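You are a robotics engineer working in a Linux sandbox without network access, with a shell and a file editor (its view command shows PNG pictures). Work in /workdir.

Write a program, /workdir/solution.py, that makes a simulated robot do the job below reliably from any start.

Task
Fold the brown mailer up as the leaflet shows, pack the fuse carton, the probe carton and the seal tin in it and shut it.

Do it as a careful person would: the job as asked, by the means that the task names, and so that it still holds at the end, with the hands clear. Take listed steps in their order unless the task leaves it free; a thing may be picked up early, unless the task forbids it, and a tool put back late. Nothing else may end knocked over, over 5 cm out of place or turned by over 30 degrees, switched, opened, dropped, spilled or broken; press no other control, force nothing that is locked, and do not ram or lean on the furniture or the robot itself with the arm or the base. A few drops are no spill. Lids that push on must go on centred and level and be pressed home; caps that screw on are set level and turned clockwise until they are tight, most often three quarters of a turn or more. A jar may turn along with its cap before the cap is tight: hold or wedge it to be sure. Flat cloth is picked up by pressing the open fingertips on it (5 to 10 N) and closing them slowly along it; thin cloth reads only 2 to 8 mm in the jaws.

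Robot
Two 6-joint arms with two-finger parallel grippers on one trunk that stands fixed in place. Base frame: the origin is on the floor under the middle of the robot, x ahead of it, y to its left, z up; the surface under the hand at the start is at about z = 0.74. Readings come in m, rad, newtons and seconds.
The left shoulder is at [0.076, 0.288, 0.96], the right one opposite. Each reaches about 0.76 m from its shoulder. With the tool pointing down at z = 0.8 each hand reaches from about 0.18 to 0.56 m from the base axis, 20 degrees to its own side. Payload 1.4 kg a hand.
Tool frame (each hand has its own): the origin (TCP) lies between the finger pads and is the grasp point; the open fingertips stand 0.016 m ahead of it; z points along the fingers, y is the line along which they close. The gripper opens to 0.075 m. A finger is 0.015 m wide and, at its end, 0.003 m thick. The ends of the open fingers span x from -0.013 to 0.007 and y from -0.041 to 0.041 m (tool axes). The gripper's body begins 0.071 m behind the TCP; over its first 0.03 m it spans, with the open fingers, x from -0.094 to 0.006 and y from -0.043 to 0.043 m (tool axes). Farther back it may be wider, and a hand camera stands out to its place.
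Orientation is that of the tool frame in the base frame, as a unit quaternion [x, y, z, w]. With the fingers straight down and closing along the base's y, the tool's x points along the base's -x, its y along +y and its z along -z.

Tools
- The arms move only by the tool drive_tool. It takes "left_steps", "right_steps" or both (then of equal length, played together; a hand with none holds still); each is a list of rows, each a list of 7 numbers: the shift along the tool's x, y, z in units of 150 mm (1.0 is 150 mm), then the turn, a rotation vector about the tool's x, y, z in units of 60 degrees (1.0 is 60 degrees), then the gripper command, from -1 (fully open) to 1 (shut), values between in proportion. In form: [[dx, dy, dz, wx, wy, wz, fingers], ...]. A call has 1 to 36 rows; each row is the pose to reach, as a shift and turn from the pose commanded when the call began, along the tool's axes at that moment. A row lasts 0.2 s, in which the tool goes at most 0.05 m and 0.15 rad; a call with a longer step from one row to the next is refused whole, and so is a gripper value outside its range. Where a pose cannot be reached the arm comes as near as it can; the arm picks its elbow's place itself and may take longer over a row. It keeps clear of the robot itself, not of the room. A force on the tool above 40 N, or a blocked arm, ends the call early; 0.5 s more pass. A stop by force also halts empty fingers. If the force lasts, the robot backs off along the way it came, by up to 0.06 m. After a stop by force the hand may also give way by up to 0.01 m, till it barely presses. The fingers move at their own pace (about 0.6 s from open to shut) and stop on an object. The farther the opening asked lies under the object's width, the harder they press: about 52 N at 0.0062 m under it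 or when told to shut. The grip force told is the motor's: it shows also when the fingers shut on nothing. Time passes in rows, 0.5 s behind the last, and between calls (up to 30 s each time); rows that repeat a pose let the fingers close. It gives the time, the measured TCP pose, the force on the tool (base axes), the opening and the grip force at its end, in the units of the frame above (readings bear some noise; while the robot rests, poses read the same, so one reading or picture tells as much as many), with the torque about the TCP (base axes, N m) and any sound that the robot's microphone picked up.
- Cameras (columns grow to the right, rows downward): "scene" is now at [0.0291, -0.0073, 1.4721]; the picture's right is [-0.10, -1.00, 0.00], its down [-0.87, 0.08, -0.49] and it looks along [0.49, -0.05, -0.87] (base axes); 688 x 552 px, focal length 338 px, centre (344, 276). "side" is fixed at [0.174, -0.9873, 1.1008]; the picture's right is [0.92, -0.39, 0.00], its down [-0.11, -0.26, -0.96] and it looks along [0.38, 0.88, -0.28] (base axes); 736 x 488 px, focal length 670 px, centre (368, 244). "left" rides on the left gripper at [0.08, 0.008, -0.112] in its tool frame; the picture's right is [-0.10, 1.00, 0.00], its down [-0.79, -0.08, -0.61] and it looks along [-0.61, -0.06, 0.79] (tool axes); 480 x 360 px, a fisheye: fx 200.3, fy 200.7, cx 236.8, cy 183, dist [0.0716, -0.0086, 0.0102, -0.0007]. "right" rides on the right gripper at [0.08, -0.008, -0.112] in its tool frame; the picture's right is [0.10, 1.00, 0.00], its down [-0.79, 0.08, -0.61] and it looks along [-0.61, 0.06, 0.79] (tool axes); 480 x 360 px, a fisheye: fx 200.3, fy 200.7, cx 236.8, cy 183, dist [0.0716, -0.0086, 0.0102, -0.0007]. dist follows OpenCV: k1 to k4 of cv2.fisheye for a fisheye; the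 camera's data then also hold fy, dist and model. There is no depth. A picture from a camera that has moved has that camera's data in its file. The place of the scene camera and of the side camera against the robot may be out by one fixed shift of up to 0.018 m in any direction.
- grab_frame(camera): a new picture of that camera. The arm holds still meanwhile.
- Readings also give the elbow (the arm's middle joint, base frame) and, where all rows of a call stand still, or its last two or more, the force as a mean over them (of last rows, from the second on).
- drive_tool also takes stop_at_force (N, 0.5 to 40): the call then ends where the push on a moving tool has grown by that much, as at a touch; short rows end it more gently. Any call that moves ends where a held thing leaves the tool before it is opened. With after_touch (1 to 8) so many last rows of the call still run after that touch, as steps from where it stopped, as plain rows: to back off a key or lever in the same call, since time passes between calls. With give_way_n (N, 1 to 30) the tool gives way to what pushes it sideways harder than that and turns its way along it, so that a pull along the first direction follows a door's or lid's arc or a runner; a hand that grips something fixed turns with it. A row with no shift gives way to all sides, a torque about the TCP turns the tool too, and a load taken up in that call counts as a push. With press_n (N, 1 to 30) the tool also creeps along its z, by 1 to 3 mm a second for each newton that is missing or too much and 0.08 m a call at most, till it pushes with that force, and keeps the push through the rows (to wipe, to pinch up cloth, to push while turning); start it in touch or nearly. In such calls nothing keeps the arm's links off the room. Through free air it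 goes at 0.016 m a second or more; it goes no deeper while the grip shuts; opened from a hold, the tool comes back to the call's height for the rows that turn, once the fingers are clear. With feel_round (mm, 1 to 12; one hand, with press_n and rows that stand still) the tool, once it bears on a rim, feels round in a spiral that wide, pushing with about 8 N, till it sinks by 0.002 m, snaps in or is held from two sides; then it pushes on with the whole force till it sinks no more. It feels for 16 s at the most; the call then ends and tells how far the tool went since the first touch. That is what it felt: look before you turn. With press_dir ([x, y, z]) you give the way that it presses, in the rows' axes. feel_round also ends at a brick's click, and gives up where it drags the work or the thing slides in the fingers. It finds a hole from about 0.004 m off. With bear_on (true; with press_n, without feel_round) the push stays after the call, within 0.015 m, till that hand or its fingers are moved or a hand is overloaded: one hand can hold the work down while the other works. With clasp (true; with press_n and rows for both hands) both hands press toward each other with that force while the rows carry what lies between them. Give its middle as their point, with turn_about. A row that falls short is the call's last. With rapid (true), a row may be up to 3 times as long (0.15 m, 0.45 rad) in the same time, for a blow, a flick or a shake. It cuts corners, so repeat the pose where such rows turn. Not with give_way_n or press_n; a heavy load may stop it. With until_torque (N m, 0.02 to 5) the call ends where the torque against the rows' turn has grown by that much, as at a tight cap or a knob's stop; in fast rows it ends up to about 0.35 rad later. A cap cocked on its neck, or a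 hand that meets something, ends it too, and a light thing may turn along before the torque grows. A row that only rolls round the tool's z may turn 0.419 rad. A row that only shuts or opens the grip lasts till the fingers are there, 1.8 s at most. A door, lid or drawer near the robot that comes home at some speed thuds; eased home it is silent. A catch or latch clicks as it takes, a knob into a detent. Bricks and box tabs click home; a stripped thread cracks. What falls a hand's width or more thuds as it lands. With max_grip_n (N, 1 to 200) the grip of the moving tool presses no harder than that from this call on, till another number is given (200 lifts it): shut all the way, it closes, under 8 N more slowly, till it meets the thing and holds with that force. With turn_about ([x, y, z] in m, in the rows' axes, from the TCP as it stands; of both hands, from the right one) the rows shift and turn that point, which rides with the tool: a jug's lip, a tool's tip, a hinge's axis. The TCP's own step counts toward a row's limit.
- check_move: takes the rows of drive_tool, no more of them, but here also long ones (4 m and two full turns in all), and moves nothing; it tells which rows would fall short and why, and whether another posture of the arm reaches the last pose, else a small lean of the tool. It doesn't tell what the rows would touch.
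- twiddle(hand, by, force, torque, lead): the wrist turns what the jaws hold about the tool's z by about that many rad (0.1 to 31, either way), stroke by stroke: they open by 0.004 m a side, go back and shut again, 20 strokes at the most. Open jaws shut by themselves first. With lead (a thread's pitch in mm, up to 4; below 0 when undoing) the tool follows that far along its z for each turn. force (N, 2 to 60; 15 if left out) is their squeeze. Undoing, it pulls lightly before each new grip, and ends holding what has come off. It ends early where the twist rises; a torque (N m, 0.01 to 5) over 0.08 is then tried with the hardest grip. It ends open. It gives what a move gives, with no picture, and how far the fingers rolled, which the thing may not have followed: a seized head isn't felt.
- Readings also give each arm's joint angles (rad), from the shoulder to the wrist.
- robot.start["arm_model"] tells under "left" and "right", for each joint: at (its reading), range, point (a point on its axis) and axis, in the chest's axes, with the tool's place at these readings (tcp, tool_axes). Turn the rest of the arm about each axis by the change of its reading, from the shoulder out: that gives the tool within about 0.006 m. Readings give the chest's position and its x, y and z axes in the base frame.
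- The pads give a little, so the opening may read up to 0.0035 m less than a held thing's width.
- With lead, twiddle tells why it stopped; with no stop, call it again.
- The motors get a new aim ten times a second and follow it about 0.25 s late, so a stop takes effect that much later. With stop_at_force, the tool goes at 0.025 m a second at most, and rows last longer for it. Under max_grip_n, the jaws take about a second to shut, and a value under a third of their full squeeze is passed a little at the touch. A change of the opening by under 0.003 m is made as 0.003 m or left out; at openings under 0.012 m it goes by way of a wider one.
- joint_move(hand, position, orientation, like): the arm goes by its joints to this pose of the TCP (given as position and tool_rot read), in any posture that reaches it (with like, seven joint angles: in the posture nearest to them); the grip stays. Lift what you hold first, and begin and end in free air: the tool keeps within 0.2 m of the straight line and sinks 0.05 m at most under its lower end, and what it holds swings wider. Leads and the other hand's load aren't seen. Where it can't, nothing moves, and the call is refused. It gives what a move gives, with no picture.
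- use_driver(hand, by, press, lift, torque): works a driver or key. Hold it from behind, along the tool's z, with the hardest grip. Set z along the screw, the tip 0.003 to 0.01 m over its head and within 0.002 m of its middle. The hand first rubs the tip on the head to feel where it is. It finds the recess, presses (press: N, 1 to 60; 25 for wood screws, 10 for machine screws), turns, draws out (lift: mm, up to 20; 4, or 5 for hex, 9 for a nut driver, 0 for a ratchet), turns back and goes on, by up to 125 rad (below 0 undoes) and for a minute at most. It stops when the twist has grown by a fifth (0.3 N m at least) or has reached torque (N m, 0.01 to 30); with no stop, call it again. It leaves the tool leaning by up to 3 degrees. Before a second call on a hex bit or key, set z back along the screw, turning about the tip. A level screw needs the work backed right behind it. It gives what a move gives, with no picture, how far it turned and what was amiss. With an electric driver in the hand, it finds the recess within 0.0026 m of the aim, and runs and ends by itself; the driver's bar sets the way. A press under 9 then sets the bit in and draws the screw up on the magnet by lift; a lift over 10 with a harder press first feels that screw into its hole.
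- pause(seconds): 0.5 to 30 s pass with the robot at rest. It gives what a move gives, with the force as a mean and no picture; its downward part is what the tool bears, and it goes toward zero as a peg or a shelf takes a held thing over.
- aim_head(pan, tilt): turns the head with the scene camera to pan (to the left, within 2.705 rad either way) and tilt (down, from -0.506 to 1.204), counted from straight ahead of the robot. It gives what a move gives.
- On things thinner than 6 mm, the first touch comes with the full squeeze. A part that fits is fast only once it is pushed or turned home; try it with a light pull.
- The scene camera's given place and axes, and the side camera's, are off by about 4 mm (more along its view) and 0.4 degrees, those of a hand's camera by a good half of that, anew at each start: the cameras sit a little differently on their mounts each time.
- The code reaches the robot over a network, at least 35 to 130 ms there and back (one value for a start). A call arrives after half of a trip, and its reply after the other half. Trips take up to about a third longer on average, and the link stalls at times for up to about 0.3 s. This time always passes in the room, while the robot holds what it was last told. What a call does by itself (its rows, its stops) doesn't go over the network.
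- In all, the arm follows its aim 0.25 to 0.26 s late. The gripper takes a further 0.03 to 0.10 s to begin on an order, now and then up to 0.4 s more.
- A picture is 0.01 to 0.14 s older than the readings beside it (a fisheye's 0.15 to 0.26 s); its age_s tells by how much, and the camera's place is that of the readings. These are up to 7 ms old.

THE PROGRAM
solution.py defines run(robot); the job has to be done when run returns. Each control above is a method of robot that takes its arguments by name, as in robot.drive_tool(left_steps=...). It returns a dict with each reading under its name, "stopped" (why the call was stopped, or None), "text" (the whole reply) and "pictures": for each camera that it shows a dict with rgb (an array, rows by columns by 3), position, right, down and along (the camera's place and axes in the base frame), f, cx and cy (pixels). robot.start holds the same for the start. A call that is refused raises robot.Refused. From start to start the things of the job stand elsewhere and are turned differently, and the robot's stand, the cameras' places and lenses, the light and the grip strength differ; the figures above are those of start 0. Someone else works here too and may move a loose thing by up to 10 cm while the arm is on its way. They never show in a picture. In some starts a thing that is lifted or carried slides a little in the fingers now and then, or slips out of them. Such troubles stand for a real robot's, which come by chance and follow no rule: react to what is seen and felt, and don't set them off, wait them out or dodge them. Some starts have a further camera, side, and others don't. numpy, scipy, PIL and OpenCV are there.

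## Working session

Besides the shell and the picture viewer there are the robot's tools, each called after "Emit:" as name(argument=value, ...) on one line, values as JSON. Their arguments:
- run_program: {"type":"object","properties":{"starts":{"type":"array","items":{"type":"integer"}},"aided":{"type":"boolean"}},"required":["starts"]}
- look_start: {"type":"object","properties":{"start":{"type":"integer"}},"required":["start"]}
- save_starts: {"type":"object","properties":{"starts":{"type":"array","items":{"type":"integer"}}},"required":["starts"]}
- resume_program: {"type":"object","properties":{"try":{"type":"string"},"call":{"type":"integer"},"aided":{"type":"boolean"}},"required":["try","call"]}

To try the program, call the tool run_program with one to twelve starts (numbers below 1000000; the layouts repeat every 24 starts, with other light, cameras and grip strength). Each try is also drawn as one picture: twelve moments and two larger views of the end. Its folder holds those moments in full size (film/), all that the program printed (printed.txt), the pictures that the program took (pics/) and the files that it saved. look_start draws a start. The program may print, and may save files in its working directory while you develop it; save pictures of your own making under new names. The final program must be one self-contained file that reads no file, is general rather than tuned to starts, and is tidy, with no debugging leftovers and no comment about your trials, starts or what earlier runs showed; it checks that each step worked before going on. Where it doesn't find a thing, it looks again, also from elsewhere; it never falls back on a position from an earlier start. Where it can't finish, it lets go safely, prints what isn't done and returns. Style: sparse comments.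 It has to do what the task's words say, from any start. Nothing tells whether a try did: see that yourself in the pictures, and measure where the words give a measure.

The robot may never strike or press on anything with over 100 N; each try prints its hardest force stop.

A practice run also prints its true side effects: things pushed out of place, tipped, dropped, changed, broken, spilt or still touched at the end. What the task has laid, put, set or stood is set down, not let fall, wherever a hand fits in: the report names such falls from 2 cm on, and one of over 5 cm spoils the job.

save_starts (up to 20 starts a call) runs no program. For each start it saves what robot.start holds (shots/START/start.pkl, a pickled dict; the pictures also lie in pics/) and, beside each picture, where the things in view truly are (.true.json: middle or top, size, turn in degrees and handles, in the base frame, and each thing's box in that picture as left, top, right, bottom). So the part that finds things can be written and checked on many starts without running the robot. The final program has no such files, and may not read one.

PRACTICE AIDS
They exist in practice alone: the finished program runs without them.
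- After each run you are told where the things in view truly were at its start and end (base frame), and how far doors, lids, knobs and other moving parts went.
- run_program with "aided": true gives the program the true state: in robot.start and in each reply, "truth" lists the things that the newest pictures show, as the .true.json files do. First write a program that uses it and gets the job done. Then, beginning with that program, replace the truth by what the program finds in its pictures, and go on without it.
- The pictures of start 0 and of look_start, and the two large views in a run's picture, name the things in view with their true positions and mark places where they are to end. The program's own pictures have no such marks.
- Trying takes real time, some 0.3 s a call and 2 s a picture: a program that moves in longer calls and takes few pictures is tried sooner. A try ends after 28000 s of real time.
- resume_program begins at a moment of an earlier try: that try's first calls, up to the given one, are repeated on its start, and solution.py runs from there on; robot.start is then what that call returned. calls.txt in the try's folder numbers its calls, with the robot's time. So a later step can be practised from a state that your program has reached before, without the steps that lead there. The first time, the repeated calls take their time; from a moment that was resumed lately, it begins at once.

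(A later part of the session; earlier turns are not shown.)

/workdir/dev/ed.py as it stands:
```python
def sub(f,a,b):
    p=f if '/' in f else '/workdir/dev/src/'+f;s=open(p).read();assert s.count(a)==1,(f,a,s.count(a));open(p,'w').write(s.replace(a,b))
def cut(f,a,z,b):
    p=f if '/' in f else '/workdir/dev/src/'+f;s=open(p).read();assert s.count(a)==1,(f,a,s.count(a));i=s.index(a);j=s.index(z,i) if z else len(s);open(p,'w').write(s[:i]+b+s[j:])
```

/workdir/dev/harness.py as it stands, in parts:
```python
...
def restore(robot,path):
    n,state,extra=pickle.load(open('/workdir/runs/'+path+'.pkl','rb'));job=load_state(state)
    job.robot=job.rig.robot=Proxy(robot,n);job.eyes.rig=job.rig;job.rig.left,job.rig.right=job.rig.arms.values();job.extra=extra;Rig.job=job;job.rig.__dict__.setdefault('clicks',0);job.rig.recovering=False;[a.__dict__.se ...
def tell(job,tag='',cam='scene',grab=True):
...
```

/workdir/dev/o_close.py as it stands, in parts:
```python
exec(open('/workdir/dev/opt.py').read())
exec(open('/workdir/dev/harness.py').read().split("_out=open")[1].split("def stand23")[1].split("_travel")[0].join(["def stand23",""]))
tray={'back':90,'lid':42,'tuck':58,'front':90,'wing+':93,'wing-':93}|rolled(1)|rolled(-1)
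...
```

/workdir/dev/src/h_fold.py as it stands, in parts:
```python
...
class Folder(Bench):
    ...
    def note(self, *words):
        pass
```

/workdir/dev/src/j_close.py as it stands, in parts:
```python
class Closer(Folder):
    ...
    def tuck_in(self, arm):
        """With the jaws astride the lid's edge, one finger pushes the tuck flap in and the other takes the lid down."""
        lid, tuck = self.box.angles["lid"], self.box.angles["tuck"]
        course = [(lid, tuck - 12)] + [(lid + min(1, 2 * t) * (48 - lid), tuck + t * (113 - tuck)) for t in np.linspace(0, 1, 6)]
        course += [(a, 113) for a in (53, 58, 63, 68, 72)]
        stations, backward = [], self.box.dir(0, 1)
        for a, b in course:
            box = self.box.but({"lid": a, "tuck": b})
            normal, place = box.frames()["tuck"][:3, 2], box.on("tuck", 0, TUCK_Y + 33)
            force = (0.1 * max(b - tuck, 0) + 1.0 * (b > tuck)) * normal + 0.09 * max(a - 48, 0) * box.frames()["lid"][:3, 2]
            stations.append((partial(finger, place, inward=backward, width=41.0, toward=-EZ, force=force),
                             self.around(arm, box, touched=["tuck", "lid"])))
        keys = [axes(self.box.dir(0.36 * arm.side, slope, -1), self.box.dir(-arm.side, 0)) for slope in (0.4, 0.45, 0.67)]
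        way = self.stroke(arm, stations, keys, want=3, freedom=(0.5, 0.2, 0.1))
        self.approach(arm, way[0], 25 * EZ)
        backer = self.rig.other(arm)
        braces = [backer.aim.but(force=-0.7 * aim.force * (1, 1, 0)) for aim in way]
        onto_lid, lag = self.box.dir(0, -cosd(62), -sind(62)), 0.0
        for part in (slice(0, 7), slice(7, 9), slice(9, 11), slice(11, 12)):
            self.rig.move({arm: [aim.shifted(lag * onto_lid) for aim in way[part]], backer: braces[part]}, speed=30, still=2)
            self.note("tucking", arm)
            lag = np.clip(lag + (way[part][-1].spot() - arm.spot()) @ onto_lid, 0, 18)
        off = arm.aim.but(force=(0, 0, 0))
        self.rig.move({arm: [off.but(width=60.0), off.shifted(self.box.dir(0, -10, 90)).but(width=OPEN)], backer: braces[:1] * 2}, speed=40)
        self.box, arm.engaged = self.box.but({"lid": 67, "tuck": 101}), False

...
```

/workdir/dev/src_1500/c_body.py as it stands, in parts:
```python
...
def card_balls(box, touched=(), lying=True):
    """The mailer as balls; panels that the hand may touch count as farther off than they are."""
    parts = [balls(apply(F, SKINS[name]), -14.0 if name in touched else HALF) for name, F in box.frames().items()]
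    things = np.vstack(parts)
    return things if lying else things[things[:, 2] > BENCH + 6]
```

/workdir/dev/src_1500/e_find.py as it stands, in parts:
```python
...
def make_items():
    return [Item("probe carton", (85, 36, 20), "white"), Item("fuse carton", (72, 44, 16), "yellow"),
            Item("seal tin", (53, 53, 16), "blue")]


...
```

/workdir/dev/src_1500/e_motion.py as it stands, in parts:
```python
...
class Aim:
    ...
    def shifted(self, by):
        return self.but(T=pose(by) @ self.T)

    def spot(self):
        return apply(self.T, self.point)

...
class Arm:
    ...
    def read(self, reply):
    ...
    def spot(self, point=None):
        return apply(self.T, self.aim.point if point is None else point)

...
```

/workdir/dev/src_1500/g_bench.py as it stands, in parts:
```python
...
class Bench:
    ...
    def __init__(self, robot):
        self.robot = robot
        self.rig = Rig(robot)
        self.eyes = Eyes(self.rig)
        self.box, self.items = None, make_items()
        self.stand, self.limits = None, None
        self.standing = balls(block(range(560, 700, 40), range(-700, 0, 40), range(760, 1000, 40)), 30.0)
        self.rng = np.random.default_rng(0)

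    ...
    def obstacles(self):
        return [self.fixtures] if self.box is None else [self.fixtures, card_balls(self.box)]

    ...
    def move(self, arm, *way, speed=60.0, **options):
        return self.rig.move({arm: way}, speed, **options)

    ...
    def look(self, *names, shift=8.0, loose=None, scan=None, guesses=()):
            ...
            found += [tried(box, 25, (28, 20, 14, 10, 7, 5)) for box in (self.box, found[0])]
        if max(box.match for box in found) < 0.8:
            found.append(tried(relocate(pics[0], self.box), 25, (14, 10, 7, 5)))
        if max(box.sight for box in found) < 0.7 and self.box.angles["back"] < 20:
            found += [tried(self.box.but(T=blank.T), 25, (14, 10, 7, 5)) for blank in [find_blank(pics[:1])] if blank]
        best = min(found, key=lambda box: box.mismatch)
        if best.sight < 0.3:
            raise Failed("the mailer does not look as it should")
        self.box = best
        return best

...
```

```bash
cd /workdir/dev; cat > /tmp/e3.py <<'EOF'
exec(open('/workdir/dev/ed.py').read())
cut('j_close.py','''        course = [(lid, tuck - 12)]''','''            stations.append((partial(finger, place, inward=backward''','''        course = [(lid, tuck - 12, 0)]
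        course += [(lid + min(1, 2 * t) * (48 - lid), tuck + t * (119 - tuck), 4.4 * t ** 0.6) for t in np.linspace(0, 1, 6)]
        course += [(a, 119, 4) for a in (53, 58, 63, 68, 72)] + [(72, 107, 1)]
        stations, backward = [], self.box.dir(0, 1)
        for a, b, push in course:
            box = self.box.but({"lid": a, "tuck": b})
            place, frames = box.on("tuck", 0, TUCK_Y + 33), box.frames()
            force = push * frames["tuck"][:3, 2] + 0.09 * max(a - 48, 0) * frames["lid"][:3, 2]
''')
cut('j_close.py','''        onto_lid, lag =''','''        off = arm.aim.but(force=(0, 0, 0))
        self.rig.move({arm: [off.but(width=60.0)''','''        lag = np.zeros(3)
        for part in (slice(0, 7), slice(7, 9), slice(9, 11), slice(11, 13)):
            self.rig.move({arm: [aim.shifted(lag) for aim in way[part]], backer: braces[part]}, speed=30, still=2)
            self.note("tucking", arm)
            lag = np.clip(lag + way[part][-1].spot() - arm.spot(), -12, 12)
''')
sub('j_close.py','''        self.box, arm.engaged = self.box.but({"lid": 67, "tuck": 101}), False''','''        self.box, arm.engaged = self.box.but({"lid": 69, "tuck": 102}), False
        self.perhaps = [self.box.but({"lid": 42, "tuck": 72})]''')
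sub('g_bench.py','''        self.box, self.items = None, make_items()''','''        self.box, self.perhaps, self.items = None, [], make_items()''')
sub('g_bench.py','''        return [self.fixtures] if self.box is None else [self.fixtures, card_balls(self.box)]''','''        """What a travelling arm avoids, with the shapes that the mailer may have sprung to since it was last seen."""
        return [self.fixtures] + [card_balls(box) for box in [self.box] + self.perhaps if box is not None]''')
sub('g_bench.py','''        self.box = best
        return best''','''        self.box, self.perhaps = best, []
        return best''')
sub('/workdir/dev/harness.py',"job.rig.recovering=False;","job.rig.recovering=False;job.__dict__.setdefault('perhaps',[]);")
EOF
python3 /tmp/e3.py; grep -n "obstacles()" src/*.py; OMP_NUM_THREADS=1 timeout 300 python3 mock.py 5 2>&1 | tail -30 | cut -c1-200; tail -16 /tmp/mock5/out.txt | cut -c1-160
```

```text
src/g_bench.py:81:        self.rig.travel(arm, goal, self.obstacles(), margin)
src/g_bench.py:170:        things = np.vstack([*self.obstacles(), self.rig.other(arm).shape().balls() + (0, 0, 0, 30)])
   stroke right room 3 bend 0 [(132, 28, 0), (129, 30, 0), (118, 37, 0)] -> [(132, 28, 0), (129, 30, 0), (118, 37, 0)]
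 cpu 17.67543315887451
[651] fit  m=0.96 s=0.94 n=434 [378.4   4.1 740. ] -90.3 | true [] None lid=46~0(nan) tuck=59~1(nan)
[654] fit  m=0.98 s=0.98 n=388 [377.8   3.7 740. ] -90.0 | true [] None 
   stroke right room 3 bend 0 [(132, 28, 0), (129, 30, 0), (118, 37, 0)] -> [(132, 28, 0), (129, 30, 0), (118, 37, 0)]
[659] tucking r at [  0.  -35.1 118.7] off [ 0. -0. -0.] push [ 0.1 -0.8  0.8] felt [0. 0. 0.] w 41.0
[660] tucking r at [  0.  -42.2 101. ] off [ 0. -0. -0.] push [ 0.2 -0.4  0.7] felt [0. 0. 0.] w 41.0
[661] tucking r at [  0.  -46.1  82.4] off [ 0. -0. -0.] push [ 0.2 -0.3  0.4] felt [0. 0. 0.] w 41.0
[662] tucking r at [  0.  -53.7  74.6] off [ 0.  0. -0.] push [-0.   0.3 -0.9] felt [0. 0. 0.] w 41.0
[663] -- tuck the flap in
[672] fit  m=0.98 s=0.97 n=404 [377.3   3.9 740. ] -90.0 | true [] None lid=69~0(nan) tuck=102~2(nan)
[676] fit  m=0.98 s=0.97 n=380 [376.7   4.7 740. ] -90.0 | true [] None 
[678] lid pressed r at [ 15.7 -38.9  71.9] off [ 0. -0. -0.] push [ 1.  -0.9  2.4] felt [0. 0. 0.] w 0.0
[679] -- press the lid shut
[681] fit  m=0.98 s=0.98 n=195 [376.4   3.9 740. ] -90.0 | true [] None 
[684] fit  m=0.99 s=0.99 n=457 [375.9   4.2 740. ] -90.1 | true [] None lid=88~0(nan)
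== checkpoint 13 call 685 t=197
== DONE 12 shutting the lid real 18
```

Emit:
resume_program(try="064_start5", call=595, aided=true)

```text
start 5: the program ran to its end; ended at 1394 s after 99 calls; force stops 0; side effects: none; picture: runs/066_start5/film.png
truly, at the start (base frame, m): brown mailer middle [0.32, -0.07, 0.741], turned -81.0 degrees; fuse carton middle [0.407, 0.237, 0.748], turned 41.0 degrees; brown mailer inside top [0.324, -0.069, 0.743], turned -81.0 degrees; probe carton middle [0.556, 0.205, 0.75], turned -152.0 degrees; seal tin middle [0.392, -0.41, 0.748], turned 14.0 degrees; brown mailer right outer wall middle [0.342, -0.201, 0.741], turned to 0.0 degrees (shut 90.0, open 0.0); brown mailer left outer wall middle [0.299, 0.061, 0.741], turned to 0.0 degrees (shut 90.0, open 0.0); brown mailer left wall top middle [0.293, 0.098, 0.741], turned to 0.0 degrees (shut 90.0, open 0.0); brown mailer right wall top middle [0.348, -0.238, 0.741], turned to 0.0 degrees (shut 90.0, open 0.0); brown mailer left inner wall middle [0.287, 0.134, 0.741], turned to 0.0 degrees (shut 90.0, open 0.0); brown mailer right inner wall middle [0.354, -0.274, 0.741], turned to 0.0 degrees (shut 90.0, open 0.0); brown mailer left back ear middle [0.393, 0.066, 0.741], turned to 0.0 degrees (shut 90.0, open 0.0); brown mailer right front ear middle [0.247, -0.206, 0.741], turned to -0.0 degrees (shut 90.0, open 0.0); brown mailer right back ear middle [0.433, -0.175, 0.741], turned to 0.0 degrees (shut 90.0, open 0.0); brown mailer left front ear middle [0.207, 0.036, 0.741], turned to -0.0 degrees (shut 90.0, open 0.0); brown mailer front wall middle [0.226, -0.085, 0.741], turned to 0.0 degrees (shut 90.0, open 0.0)
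truly, at the end (base frame, m): brown mailer middle [0.365, 0.005, 0.741], turned -89.0 degrees; brown mailer inside top [0.369, 0.005, 0.743], turned -89.0 degrees; seal tin middle [0.387, -0.044, 0.751], turned 105.0 degrees
truly, parts that move: brown mailer right outer wall turns from 90 (shut) to 0 (open) degrees: 0 at the start, 0 to 89.6 on the way, 89.6 at the end; brown mailer left outer wall turns from 90 (shut) to 0 (open) degrees: 0 at the start, 0 to 89.6 on the way, 89.6 at the end; brown mailer left wall top turns from 90 (shut) to 0 (open) degrees: 0 at the start, 0 to 93.3 on the way, 93.3 at the end; brown mailer right wall top turns from 90 (shut) to 0 (open) degrees: 0 at the start, 0 to 88.1 on the way, 88 at the end; brown mailer left inner wall turns from 90 (shut) to 0 (open) degrees: 0 at the start, 0 to 86.1 on the way, 86.1 at the end; brown mailer right inner wall turns from 90 (shut) to 0 (open) degrees: 0 at the start, 0 to 91.3 on the way, 91.3 at the end; brown mailer left back ear turns from 90 (shut) to 0 (open) degrees: 0 at the start, 0 to 89.5 on the way, 89.5 at the end; brown mailer right front ear turns from 90 (shut) to 0 (open) degrees: -0 at the start, -0 to 89.5 on the way, 89.5 at the end
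```

```bash
cd /workdir; cat > dev/f.sh <<'EOF'
#!/bin/bash
sed -e 's/front_ear[+-]=[0-9-]*//g; s/back_ear[+-]=[0-9-]*//g; s/inner[+-]=[0-9-]*//g; s/outer[+-]=[0-9-]*//g; s/top[+-]=[0-9-]*//g; s/  */ /g' | cut -c1-200
EOF
chmod +x dev/f.sh; awk '/lid down box/{f=1} f' runs/066_start5/out.txt | dev/f.sh
```

```text
[651] lid down box [363, 6, 741] -90.0 0 tuck=60 lid=76 front=90 wing-=95 wing+=94 back=91 
[655] fit m=0.97 s=0.97 n=427 [376.8 6.3 740. ] -90.6 | true [363, 6, 741] -90.0 lid=43~0(42) tuck=61~1(59)
[658] fit m=0.99 s=0.99 n=383 [377.7 5.9 740. ] -90.8 | true [363, 6, 741] -90.0 
 stroke right room 3 bend 0 [(132, 28, 0), (129, 30, 0), (118, 37, 0)] -> [(132, 28, 0), (129, 30, 0), (118, 37, 0)]
[663] tucking r at [ 0.8 -32.4 119. ] off [0.8 2.8 0.3] push [-0.5 4.1 -1.1] felt [-1.1 5.1 -2.3] w 41.0
[664] tucking box [365, 5, 741] -90.0 0 tuck=123 back=90 lid=49 wing-=95 wing+=94 front=90 
[665] tucking r at [ 0.6 -42.3 99.6] off [ 1.4 2.7 -1.1] push [0.5 2.1 0.7] felt [-0. 2.6 -2.3] w 41.0
[666] tucking box [366, 5, 741] -90.0 0 tuck=119 back=90 lid=60 front=90 wing-=95 wing+=94 
[667] tucking r at [ -0.2 -47.7 83.8] off [1.2 1.1 0.2] push [ 0.1 2.6 -0.1] felt [-0.1 2.9 -2.1] w 41.0
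[668] tucking box [366, 5, 741] -90.0 0 tuck=115 back=90 lid=68 front=90 wing-=95 wing+=94 
[669] tucking r at [ -1.1 -54.6 72.4] off [ 0.1 0.2 -1.9] push [ 0.7 -0.9 0.4] felt [ 1.8 -0.4 -1.3] w 41.3
[670] tucking box [366, 5, 741] -90.0 0 tuck=105 back=91 lid=74 front=90 wing-=95 wing+=94 
[671] -- tuck the flap in
[680] fit m=0.96 s=0.97 n=395 [378.7 5.2 740. ] -90.1 | true [365, 5, 741] -89.0 lid=75~0(74) tuck=96~8(102)
[684] fit m=0.98 s=0.98 n=354 [378.4 5.3 740. ] -90.1 | true [365, 5, 741] -89.0 tuck=96~1(102)
[686] lid pressed r at [ 18.8 -40.1 68.9] off [ 3.7 -1. -3. ] push [-0.3 -0.2 -9.4] felt [ -1.3 0.8 -14.3] w 0.0
[687] lid pressed box [365, 5, 741] -89.0 0 lid=91 front=90 tuck=88 wing+=94 back=91 wing-=95 
[688] -- press the lid shut
[690] fit m=0.96 s=0.96 n=194 [378.6 4.6 740. ] -89.9 | true [365, 5, 741] -89.0 
[693] fit m=0.95 s=0.95 n=456 [378.8 5.5 740. ] -90.1 | true [365, 5, 741] -89.0 lid=88~0(92)
== checkpoint 13 call 694 t=1394
== DONE 12 shutting the lid real 405
```

```bash
cd /workdir/dev; cat src/a_geom.py src/f_eyes.py src/k_pack.py
```

```text
import re
from functools import cache, partial
from heapq import heappop, heappush
from itertools import permutations, product
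from math import hypot

import cv2
import numpy as np
from scipy.linalg import block_diag
from scipy.spatial import ConvexHull
from scipy.spatial.distance import cdist
from scipy.spatial.transform import Rotation

# Lengths are in mm, angles in degrees (joint angles in rad), forces in N.
BENCH = 740.0
HANDS = ("left", "right")
EX, EY, EZ = np.eye(3)


def sind(a):
    return np.sin(np.radians(a))


def cosd(a):
    return np.cos(np.radians(a))


def wrap(a, period=360.0):
    return (a + period / 2) % period - period / 2


def vec(*v):
    return np.array(v, float)


def unit(v):
    v = np.asarray(v, float)
    return v / np.linalg.norm(v)


def cross(a, b):
    return np.array([a[1] * b[2] - a[2] * b[1], a[2] * b[0] - a[0] * b[2], a[0] * b[1] - a[1] * b[0]])


def expm(v):
    return cv2.Rodrigues(np.asarray(v, float))[0]


def logm(R):
    v = vec(R[2, 1] - R[1, 2], R[0, 2] - R[2, 0], R[1, 0] - R[0, 1]) / 2
    s, c = np.linalg.norm(v), (np.trace(R) - 1) / 2
    if s < 1e-4:
        return v if c > 0 else Rotation.from_matrix(R).as_rotvec()
    return v * np.arctan2(s, c) / s


def rot(axis, angle):
    return expm(unit(axis) * np.radians(angle))


def pose(p=(0, 0, 0), R=None):
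    T = np.eye(4)
    T[:3, 3] = p
    if R is not None:
        T[:3, :3] = R
    return T


def inv(T):
    return pose(-T[:3, :3].T @ T[:3, 3], T[:3, :3].T)


def apply(T, P):
    return np.asarray(P, float) @ T[:3, :3].T + T[:3, 3]


def turn_about(point, axis, angle):
    R = rot(axis, angle)
    return pose(point - R @ point, R)


def flat_pose(x, y, yaw, z=BENCH):
    return pose((x, y, z), rot(EZ, yaw))


def yaw_of(T):
    return np.degrees(np.arctan2(T[1, 0], T[0, 0]))


def axes(z, x):
    """Tool axes with the fingers along z and the camera as near to the x side as can be."""
    z = unit(z)
    x = unit(np.asarray(x, float) - z * (z @ np.asarray(x, float)))
    return np.column_stack([x, cross(z, x), z])


def blend(A, B, t):
    R = A[:3, :3] @ expm(t * logm(A[:3, :3].T @ B[:3, :3]))
    return pose(A[:3, 3] + t * (B[:3, 3] - A[:3, 3]), R)


def gap(A, B):
    return np.linalg.norm(A[:3, 3] - B[:3, 3]), np.degrees(np.linalg.norm(logm(A[:3, :3].T @ B[:3, :3])))


def resample(points, step):
    points = np.asarray(points, float)
    out = []
    for a, b in zip(points, np.roll(points, -1, axis=0)):
        n = max(1, int(round(np.linalg.norm(b - a) / step)))
        out += [a + (b - a) * i / n for i in range(n)]
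    return np.array(out)


class Chain:
    """Kinematics of one arm."""

    USED = [0, 1, 3, 4, 5, 6]
    WRIST = vec(-44, 0, -166)

    def __init__(self, model, chest):
        chest = np.array(chest)
        self.at = np.array(model["at"])[self.USED]
        self.points = (np.array(model["point"])[self.USED] + chest) * 1000
        self.axes = np.array([unit(model["axis"][i]) for i in self.USED])
        self.low, self.high = np.array(model["range"])[self.USED].T
        R = Rotation.from_matrix(np.array(model["tool_axes"]).T).as_matrix()
        self.tool = pose((np.array(model["tcp"]) + chest) * 1000, R)
        self.side = -np.sign(self.axes[0, 2])

    def links(self, q):
        R, t = np.eye(3), np.zeros(3)
        points, dirs = np.empty((6, 3)), np.empty((6, 3))
        for i in range(6):
            a, p = R @ self.axes[i], R @ self.points[i] + t
            points[i], dirs[i] = p, a
            Q = expm(a * (q[i] - self.at[i]))
            R, t = Q @ R, Q @ (t - p) + p
        return pose(t, R) @ self.tool, points, dirs

    def fk(self, q):
        return self.links(q)[0]

    def jacobian(self, q, point=(0, 0, 0)):
        """The tool's pose and the Jacobian of a point given in the tool's frame."""
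        T, points, dirs = self.links(q)
        return T, np.vstack([cross(dirs.T, (apply(T, point) - points).T), dirs.T])

    def rough_ik(self, T):
        """Closed-form joint angles for the nominal arm, or None beyond its reach."""
        wrist = apply(T, self.WRIST) - self.points[0]
        pan = np.arctan2(wrist[1], wrist[0])
        out, normal = vec(np.cos(pan), np.sin(pan), 0), vec(-np.sin(pan), np.cos(pan), 0)
        z = T[:3, 2]
        pitch = np.arctan2(z @ out, z[2]) % (2 * np.pi)
        r = wrist @ out - 20 - 74 * np.sin(pitch)
        h = wrist[2] - 41 - 74 * np.cos(pitch)
        upper, fore = 264.0, 252.2
        c = (r * r + h * h - upper ** 2 - fore ** 2) / (2 * upper * fore)
        if abs(c) > 0.985:
            return None
        bend = np.arccos(c)
        lean = np.arctan2(r, h) - np.arctan2(fore * np.sin(bend), upper + fore * c)
        yaw_axis = out * -np.cos(pitch) + EZ * np.sin(pitch)
        roll = np.arctan2(T[:3, 1] @ yaw_axis, -T[:3, 0] @ yaw_axis)
        return vec(-self.side * pan, lean, bend + 0.2402, pitch - lean - bend - 0.2402,
                   np.pi / 2 + self.side * np.arcsin(np.clip(z @ normal, -1, 1)), -self.side * roll)

    def slack(self, q):
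        return np.degrees(min((q - self.low).min(), (self.high - q).min()))

    def ik(self, T):
        q = self.rough_ik(T)
        if q is None:
            return None
        now, J = self.jacobian(q)
        e = np.r_[T[:3, 3] - now[:3, 3], logm(T[:3, :3] @ now[:3, :3].T)]
        scale = vec(1, 1, 1, 200, 200, 200)
        J = J * scale[:, None]
        return q + J.T @ np.linalg.solve(J @ J.T + 30 * np.eye(6), e * scale)


class Eyes:
    """Takes pictures, and learns from them how far the joints' readings and the cameras' places are off."""

    def __init__(self, rig):
        self.rig = rig
        arm = np.r_[np.radians([1.2, 1.0, 1.2, 2.5, 2.5, 3.0]), 2.5, 2.5, 2.5, 0.004, 0.004, 0.004]
        self.errors = np.zeros(30)
        self.cov = np.diag(np.r_[arm, arm, 10, 10, 10, 0.007, 0.007, 0.007] ** 2)

    def picture(self, name, data=None):
        pic = Picture(name, data or self.rig.robot.grab_frame(camera=name)["pictures"][name])
        pic.given = pic.T.copy()
        self.place(pic)
        for arm in self.rig.arms.values():
            pieces = arm.shape().pieces()
            pic.hide(pieces[:3] if arm.name == name else pieces, 3 if name in (arm.name, "scene") else 5)
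        pic.hide([PLATE], 3)
        return pic

    def place(self, pic):
        pic.gain = np.zeros((6, 30))
        if pic.name == "scene":
            R = pic.given[:3, :3]
            pic.T = pose(pic.given[:3, 3] + self.errors[24:27], R @ expm(self.errors[27:]))
            pic.gain[:, 24:] = block_diag(np.eye(3), R)
            pic.spread = np.diag(vec(0.3, 0.3, 0.3, 0.0004, 0.0004, 0.0004) ** 2)
            return
        arm, k = self.rig.arms[pic.name], 12 * HANDS.index(pic.name)
        q = arm.chain.ik(pic.given @ inv(arm.mount))
        q = arm.read_q if q is None else q
        T, J = arm.chain.jacobian(q + arm.error(q, arm.load()), arm.mount[:3, 3])
        pic.T = T @ arm.mount @ pose(self.errors[k + 6:k + 9], expm(self.errors[k + 9:k + 12]))
        pic.gain[:, k:k + 12] = np.hstack([J, block_diag(pic.T[:3, :3], pic.T[:3, :3])])

    def learn(self, pics, box, shift=15.0):
        """Fits the flat blank in pictures taken at one moment and refines the calibration by it."""
        A = np.vstack([pic.gain for pic in pics])
        S = A @ self.cov @ A.T + 2 * block_diag(*[pic.spread for pic in pics])
        wide = np.sqrt(S.diagonal().reshape(-1, 6)[:, 3:].max()) > 0.02
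        fitted = fit_mailer(pics, box, shift, reach=(25, 20, 14, 10, 7, 5, 3, 3, 2)[0 if wide else 3:], spread=S)
        good = [pic for pic in pics if pic.match > 0.8]
        if len(good) < len(pics):
            for pic in good:
                self.place(pic)
            return self.learn(good, box, shift) if good else None
        K = self.cov @ A.T @ np.linalg.inv(S)
        self.errors = self.errors + K @ fitted.camera_shift
        self.cov = self.cov - K @ (S - fitted.camera_cov) @ K.T
        for k, arm in enumerate(self.rig.arms.values()):
            before = arm.T
            arm.offset = self.errors[12 * k:12 * k + 6]
            arm.aim = arm.aim.but(T=arm.T @ inv(before) @ arm.aim.T)
        return fitted

    def doubt(self, arm, q):
        """How far off the fingertips may be in this posture, in mm."""
        k = 12 * HANDS.index(arm.name)
        J = arm.chain.jacobian(q, TIP)[1][:3]
        return np.sqrt(np.trace(J @ self.cov[k:k + 6, k:k + 6] @ J.T))


GRIP = 10.0


def grasp(T, width, lean, slide, skew=0.0, tilt=0.0):
    """The aim for jaws across an item at the pose T, with the fingers leaning along its x."""
    R = T[:3, :3] @ rot(EZ, skew) @ rot(EX, tilt) @ pointing(EX, lean, -EX)
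    return aim_at(apply(T, (slide, 0, 2.5 + 8.5 * abs(sind(lean)) + width / 2 * abs(sind(tilt)))), R, width)


class Packer(Closer):
    """The ways of finding and moving the things that go into the mailer."""

    def find(self, items, *names, reach=np.inf):
        """Updates items from new pictures, looking no farther than reach from where they were."""
        pics = [self.eyes.picture(name) for name in names or ["scene"]]
        frames = self.box.frames()
        walls = [apply(frames[k], [(*p, 0) for p in PANELS[k][3]]) for k in ("front", "outer+", "outer-") if self.box.angles[k] > 60]
        for pic in pics:
            pic.hide([stand_piece(self.stand)] + walls, 1)
        for item in items:
            old, item.T, item.packed = item.T, find_item(pics, item, self.limits, reach), False
            if item.T is None:
                continue
            if old is not None and abs(wrap(yaw_of(item.T) - yaw_of(old))) > 90:
                item.T = item.T @ pose(R=rot(EZ, 180))
            x, y, _ = apply(inv(self.box.T), item.corners()).T
            if walls and abs(x.mean()) < FLOOR_X and abs(y.mean()) < FLOOR_Y:
                item.T[2, 3] += 2 * HALF
                item.packed = np.abs(x).max() < 82 and -53 < y.min() and y.max() < 66
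        self.note("found")
        return all(item.T is not None for item in items)

    def seek(self, item):
        """Finds an item anew, if need be with the hands' cameras from several places."""
        if self.find([item], reach=130):
            return
        self.park()
        if self.find([item]):
            return
        for x, y in ((330, 60), (330, 380), (420, 250)):
            for arm in self.rig.arms.values():
                self.travel(arm, Aim(pose((x, arm.side * y, BENCH + 290), pointing(EX, 25, -EX)), OPEN))
                seen = self.find([item], arm.name)
                self.park(arm)
                if seen:
                    return
        raise Failed(f"the {item.name} is nowhere to be seen")

    def choose_grasp(self, arm, item, goals):
        """A grasp that has room where the item lies and along one of the goals, each a list of its poses."""
        start, item.T = item.T, None
        things = self.around(arm)
        item.T, width = start, item.size[1]
        options = list(product(range(0, 360, 20) if item.round else (0, 180), (22, 12, 32, 2, 42, -10, -22, -32), (24, 12),
                               [0] if item.round else (0, -10, 10, -22), (0, -14, 14, -26, 26), [0] if item.round else (0, -8, 8)))

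        def cost(option):
            _, lean, spare, slide, skew, tilt = option
            return 0.05 * abs(lean - 20) - 0.15 * spare + 0.1 * abs(slide) + 0.25 * abs(skew) + 0.35 * abs(tilt)

        for need in (9, 4, 0, -5):
            ends = {}
            for heading, lean, spare, slide, skew, tilt in sorted(options, key=cost):
                turned = pose(R=rot(EZ, heading))
                opening = min(width / cosd(skew) + spare + 0.6 * abs(skew), OPEN)
                aim = grasp(start @ turned, opening, lean, slide, skew, tilt)
                if any(self.room(arm, aim.shifted(height * EZ), things) < max(need, 0) for height in (0, 35)):
                    continue
                if (lean, slide) not in ends:
                    ways = ([grasp(T, width + 7, lean, slide) for T in goal] for goal in goals)
                    ends[lean, slide] = next((way for way in ways if all(self.room(arm, end, things) >= need - 6 for end in way)), None)
                if ends[lean, slide]:
                    return aim, ends[lean, slide]
        return None

    def pick(self, arm, item, aim):
        planned = item.T
        self.travel(arm, aim.shifted(35 * EZ))
        if not self.find([item], "scene", arm.name, reach=150):
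            raise Moved(f"the {item.name} is gone")
        if item.round:
            item.T[:3, :3] = planned[:3, :3]
        shift, turn = gap(planned, item.T)
        if shift > 15 or turn > 15:
            raise Moved(f"the {item.name} has moved")
        aim = aim.but(T=item.T @ inv(planned) @ aim.T)
        arm.engaged = True
        self.arrive(arm, aim.shifted(30 * EZ), aim.shifted(20 * EZ), speed=40, still=2)
        lag = arm.spot() - arm.aim.spot()
        for depth in (-2, 1.5, 5, 8):
            self.move(arm, aim.shifted(-lag - depth * EZ), speed=30, still=2)
            held_up = (arm.spot() - arm.aim.spot() - lag)[2]
            if held_up > 2.2:
                break
        self.note("down", arm)
        self.move(arm, arm.aim.shifted((held_up + 2.5) * EZ), still=0)
        self.grip(arm, GRIP)
        self.note("gripped", arm)
        arm.cargo = balls(apply(inv(arm.T), item.balls()[:, :3]), item.size[2] / 2)
        item.T, item.packed = None, False
        self.check_hold(arm, item)
        self.move(arm, arm.aim.shifted(35 * EZ), resume=0)

    def check_hold(self, arm, item):
        if not -7 < arm.width - item.size[1] < 4:
            raise Failed(f"the {item.name} is not in the jaws")

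    def shift_item(self, arm, item, goals, by_way_of=None):
        """Picks an item up and sets it down along one of the goals; tells whether a grasp was found for that."""
        chosen = self.choose_grasp(arm, item, goals)
        if chosen is None:
            return False
        aim, way = chosen
        held = [end.but(width=0.0) for end in way]
        try:
            self.pick(arm, item, aim)
            if by_way_of is not None:
                low = held[0].shifted(by_way_of - held[0].spot())
                if self.room(arm, low, self.around(arm)) > 25:
                    self.travel(arm, low)
            self.check_hold(arm, item)
            self.travel(arm, held[0])
            self.check_hold(arm, item)
            if by_way_of is not None:
                self.confirm(arm, 7.0)
            self.move(arm, *held[1:], held[-1].shifted(-5 * EZ), speed=50, still=2, resume=0)
            self.note("set down", arm)
            eased = arm.aim.shifted((arm.spot() - arm.aim.spot()) * 0.8 * EZ)
            self.move(arm, eased, eased.but(width=way[-1].width), still=4)
            item.T = flat_pose(*way[-1].spot()[:2], 0)
            self.move(arm, way[-1].shifted(25 * EZ), way[0].shifted((way[-1].spot() - way[1].spot()) * (1, 1, 0)), max_grip_n=200)
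            arm.engaged = False
        except Failed:
            self.put_back(arm, item)
            raise
        finally:
            arm.cargo = None
        return True

    def put_back(self, arm, item):
        """Sets down whatever a hand may still hold, at a free place on the bench."""
        if arm.cargo is not None and arm.width > 8:
            hand = arm.aim.but(force=(0, 0, 0))
            above = hand.shifted(self.parking(arm, item)[0][0][:3, 3] + 5 * EZ - hand.spot())
            self.travel(arm, above)
            self.move(arm, above.shifted(-38 * EZ), speed=40, resume=0)
        self.free(arm)

    def parking(self, arm, item, zone=None):
        """Goals for an item on its own side of the bench, clear of the other things and of a zone."""
        (near, _), (right, left) = self.limits
        others = np.vstack([self.standing, card_balls(self.box)] + [o.balls() for o in self.items if o is not item and o.T is not None])
        found = []
        for x, y in product(np.arange(near + 70, near + 330, 20), arm.side * np.arange(330, 660, 20)):
            outward = yaw_of(pose(R=axes(EZ, vec(x, y, 0) - arm.chain.points[0])))
            for turn in (0, -40, 40):
                T = flat_pose(x, y, outward + turn)
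                corners = item.corners(T)
                if corners[:, 1].min() < right + 25 or corners[:, 1].max() > left - 25 or apart(item.balls(T), others) < 40:
                    continue
                if zone is None or (corners[:, :2] @ zone[:, :2].T + zone[:, 2]).max(1).min() > 10:
                    found.append((np.hypot(x - 330, abs(y) - 400) + 0.3 * abs(turn), [pose(35 * EZ) @ T, T]))
        if not found:
            raise Failed(f"there is no free place for the {item.name}")
        return [goal for _, goal in sorted(found, key=lambda pair: pair[0])[:60]]

    def draw_near(self, arm, item):
        """Drags an item under a fingertip to where the arm can grasp it: toward its foot, or away if it lies too near."""
        start, inward = item.T, (arm.chain.points[0] - item.T[:3, 3]) * (1, 1, 0)
        inward = unit(inward) * np.sign(np.linalg.norm(inward) - 300)
        item.T = None
        things = self.around(arm)
        item.T = start
        places = [apply(start, (0, 0, item.size[2])) + t * inward for t in np.linspace(8, 108, 5)]
        ways = [self.dragging(arm, places, lean, camera) for lean in (35, 45, 55, 62, 0, -20, -35) for camera in (0, -90, 90)]
        way = max(ways, key=lambda way: min(10, *[self.room(arm, aim, things) for aim in way + [way[0].shifted(20 * EZ)]]))
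        self.travel(arm, way[0].shifted(20 * EZ))
        arm.engaged = True
        self.move(arm, way[0], way[0].but(force=-3 * EZ), *[aim.but(force=1.2 * inward - 3 * EZ) for aim in way], speed=40)
        self.free(arm)

    def hand_for(self, item):
        return self.rig.left if item.T[1, 3] > (60 if item.round else -60) else self.rig.right

    def set_aside(self, item, zone=None):
        arm = self.hand_for(item)
        self.park(self.rig.other(arm))
        if not self.shift_item(arm, item, self.parking(arm, item, zone)):
            self.draw_near(arm, item)

    def pack(self, item, lowered_at, ends_at):
        """Lowers an item into the tray where there is room and slides it up to its place.

        The tin is taken across the tray and goes in tilted, which keeps the wrist off the upright lid."""
        arm, height = self.hand_for(item), 2 * HALF
        heading, y, tilt = (180, 20, 18) if item.round else (90, 4, 0)
        self.find([other for other in self.items if other.packed], reach=130)
        for other in self.items:
            if other.packed and apart(other.balls(), item.balls(self.box.T @ flat_pose(lowered_at, y, 90, height))) < -4:
                lowered_at = ends_at = apply(inv(self.box.T), other.T[:3, 3])[0]
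                height += other.size[2]
        height += item.size[1] / 2 * sind(tilt)
        gliding = height + (2 if item.round else 6)
        way = ((lowered_at, y - 12 - 0.7 * tilt, 95), (lowered_at, y - tilt / 3, height + 26), (lowered_at, y, gliding),
               (ends_at, y, gliding), (ends_at, y, height))
        goal = [self.box.T @ pose(place, rot(EX, tilt) @ rot(EZ, heading)) for place in way]
        self.park(self.rig.other(arm))
        if not self.shift_item(arm, item, [goal], self.box.at(-arm.side * 220, -15, 40)):
            self.set_aside(item)
```

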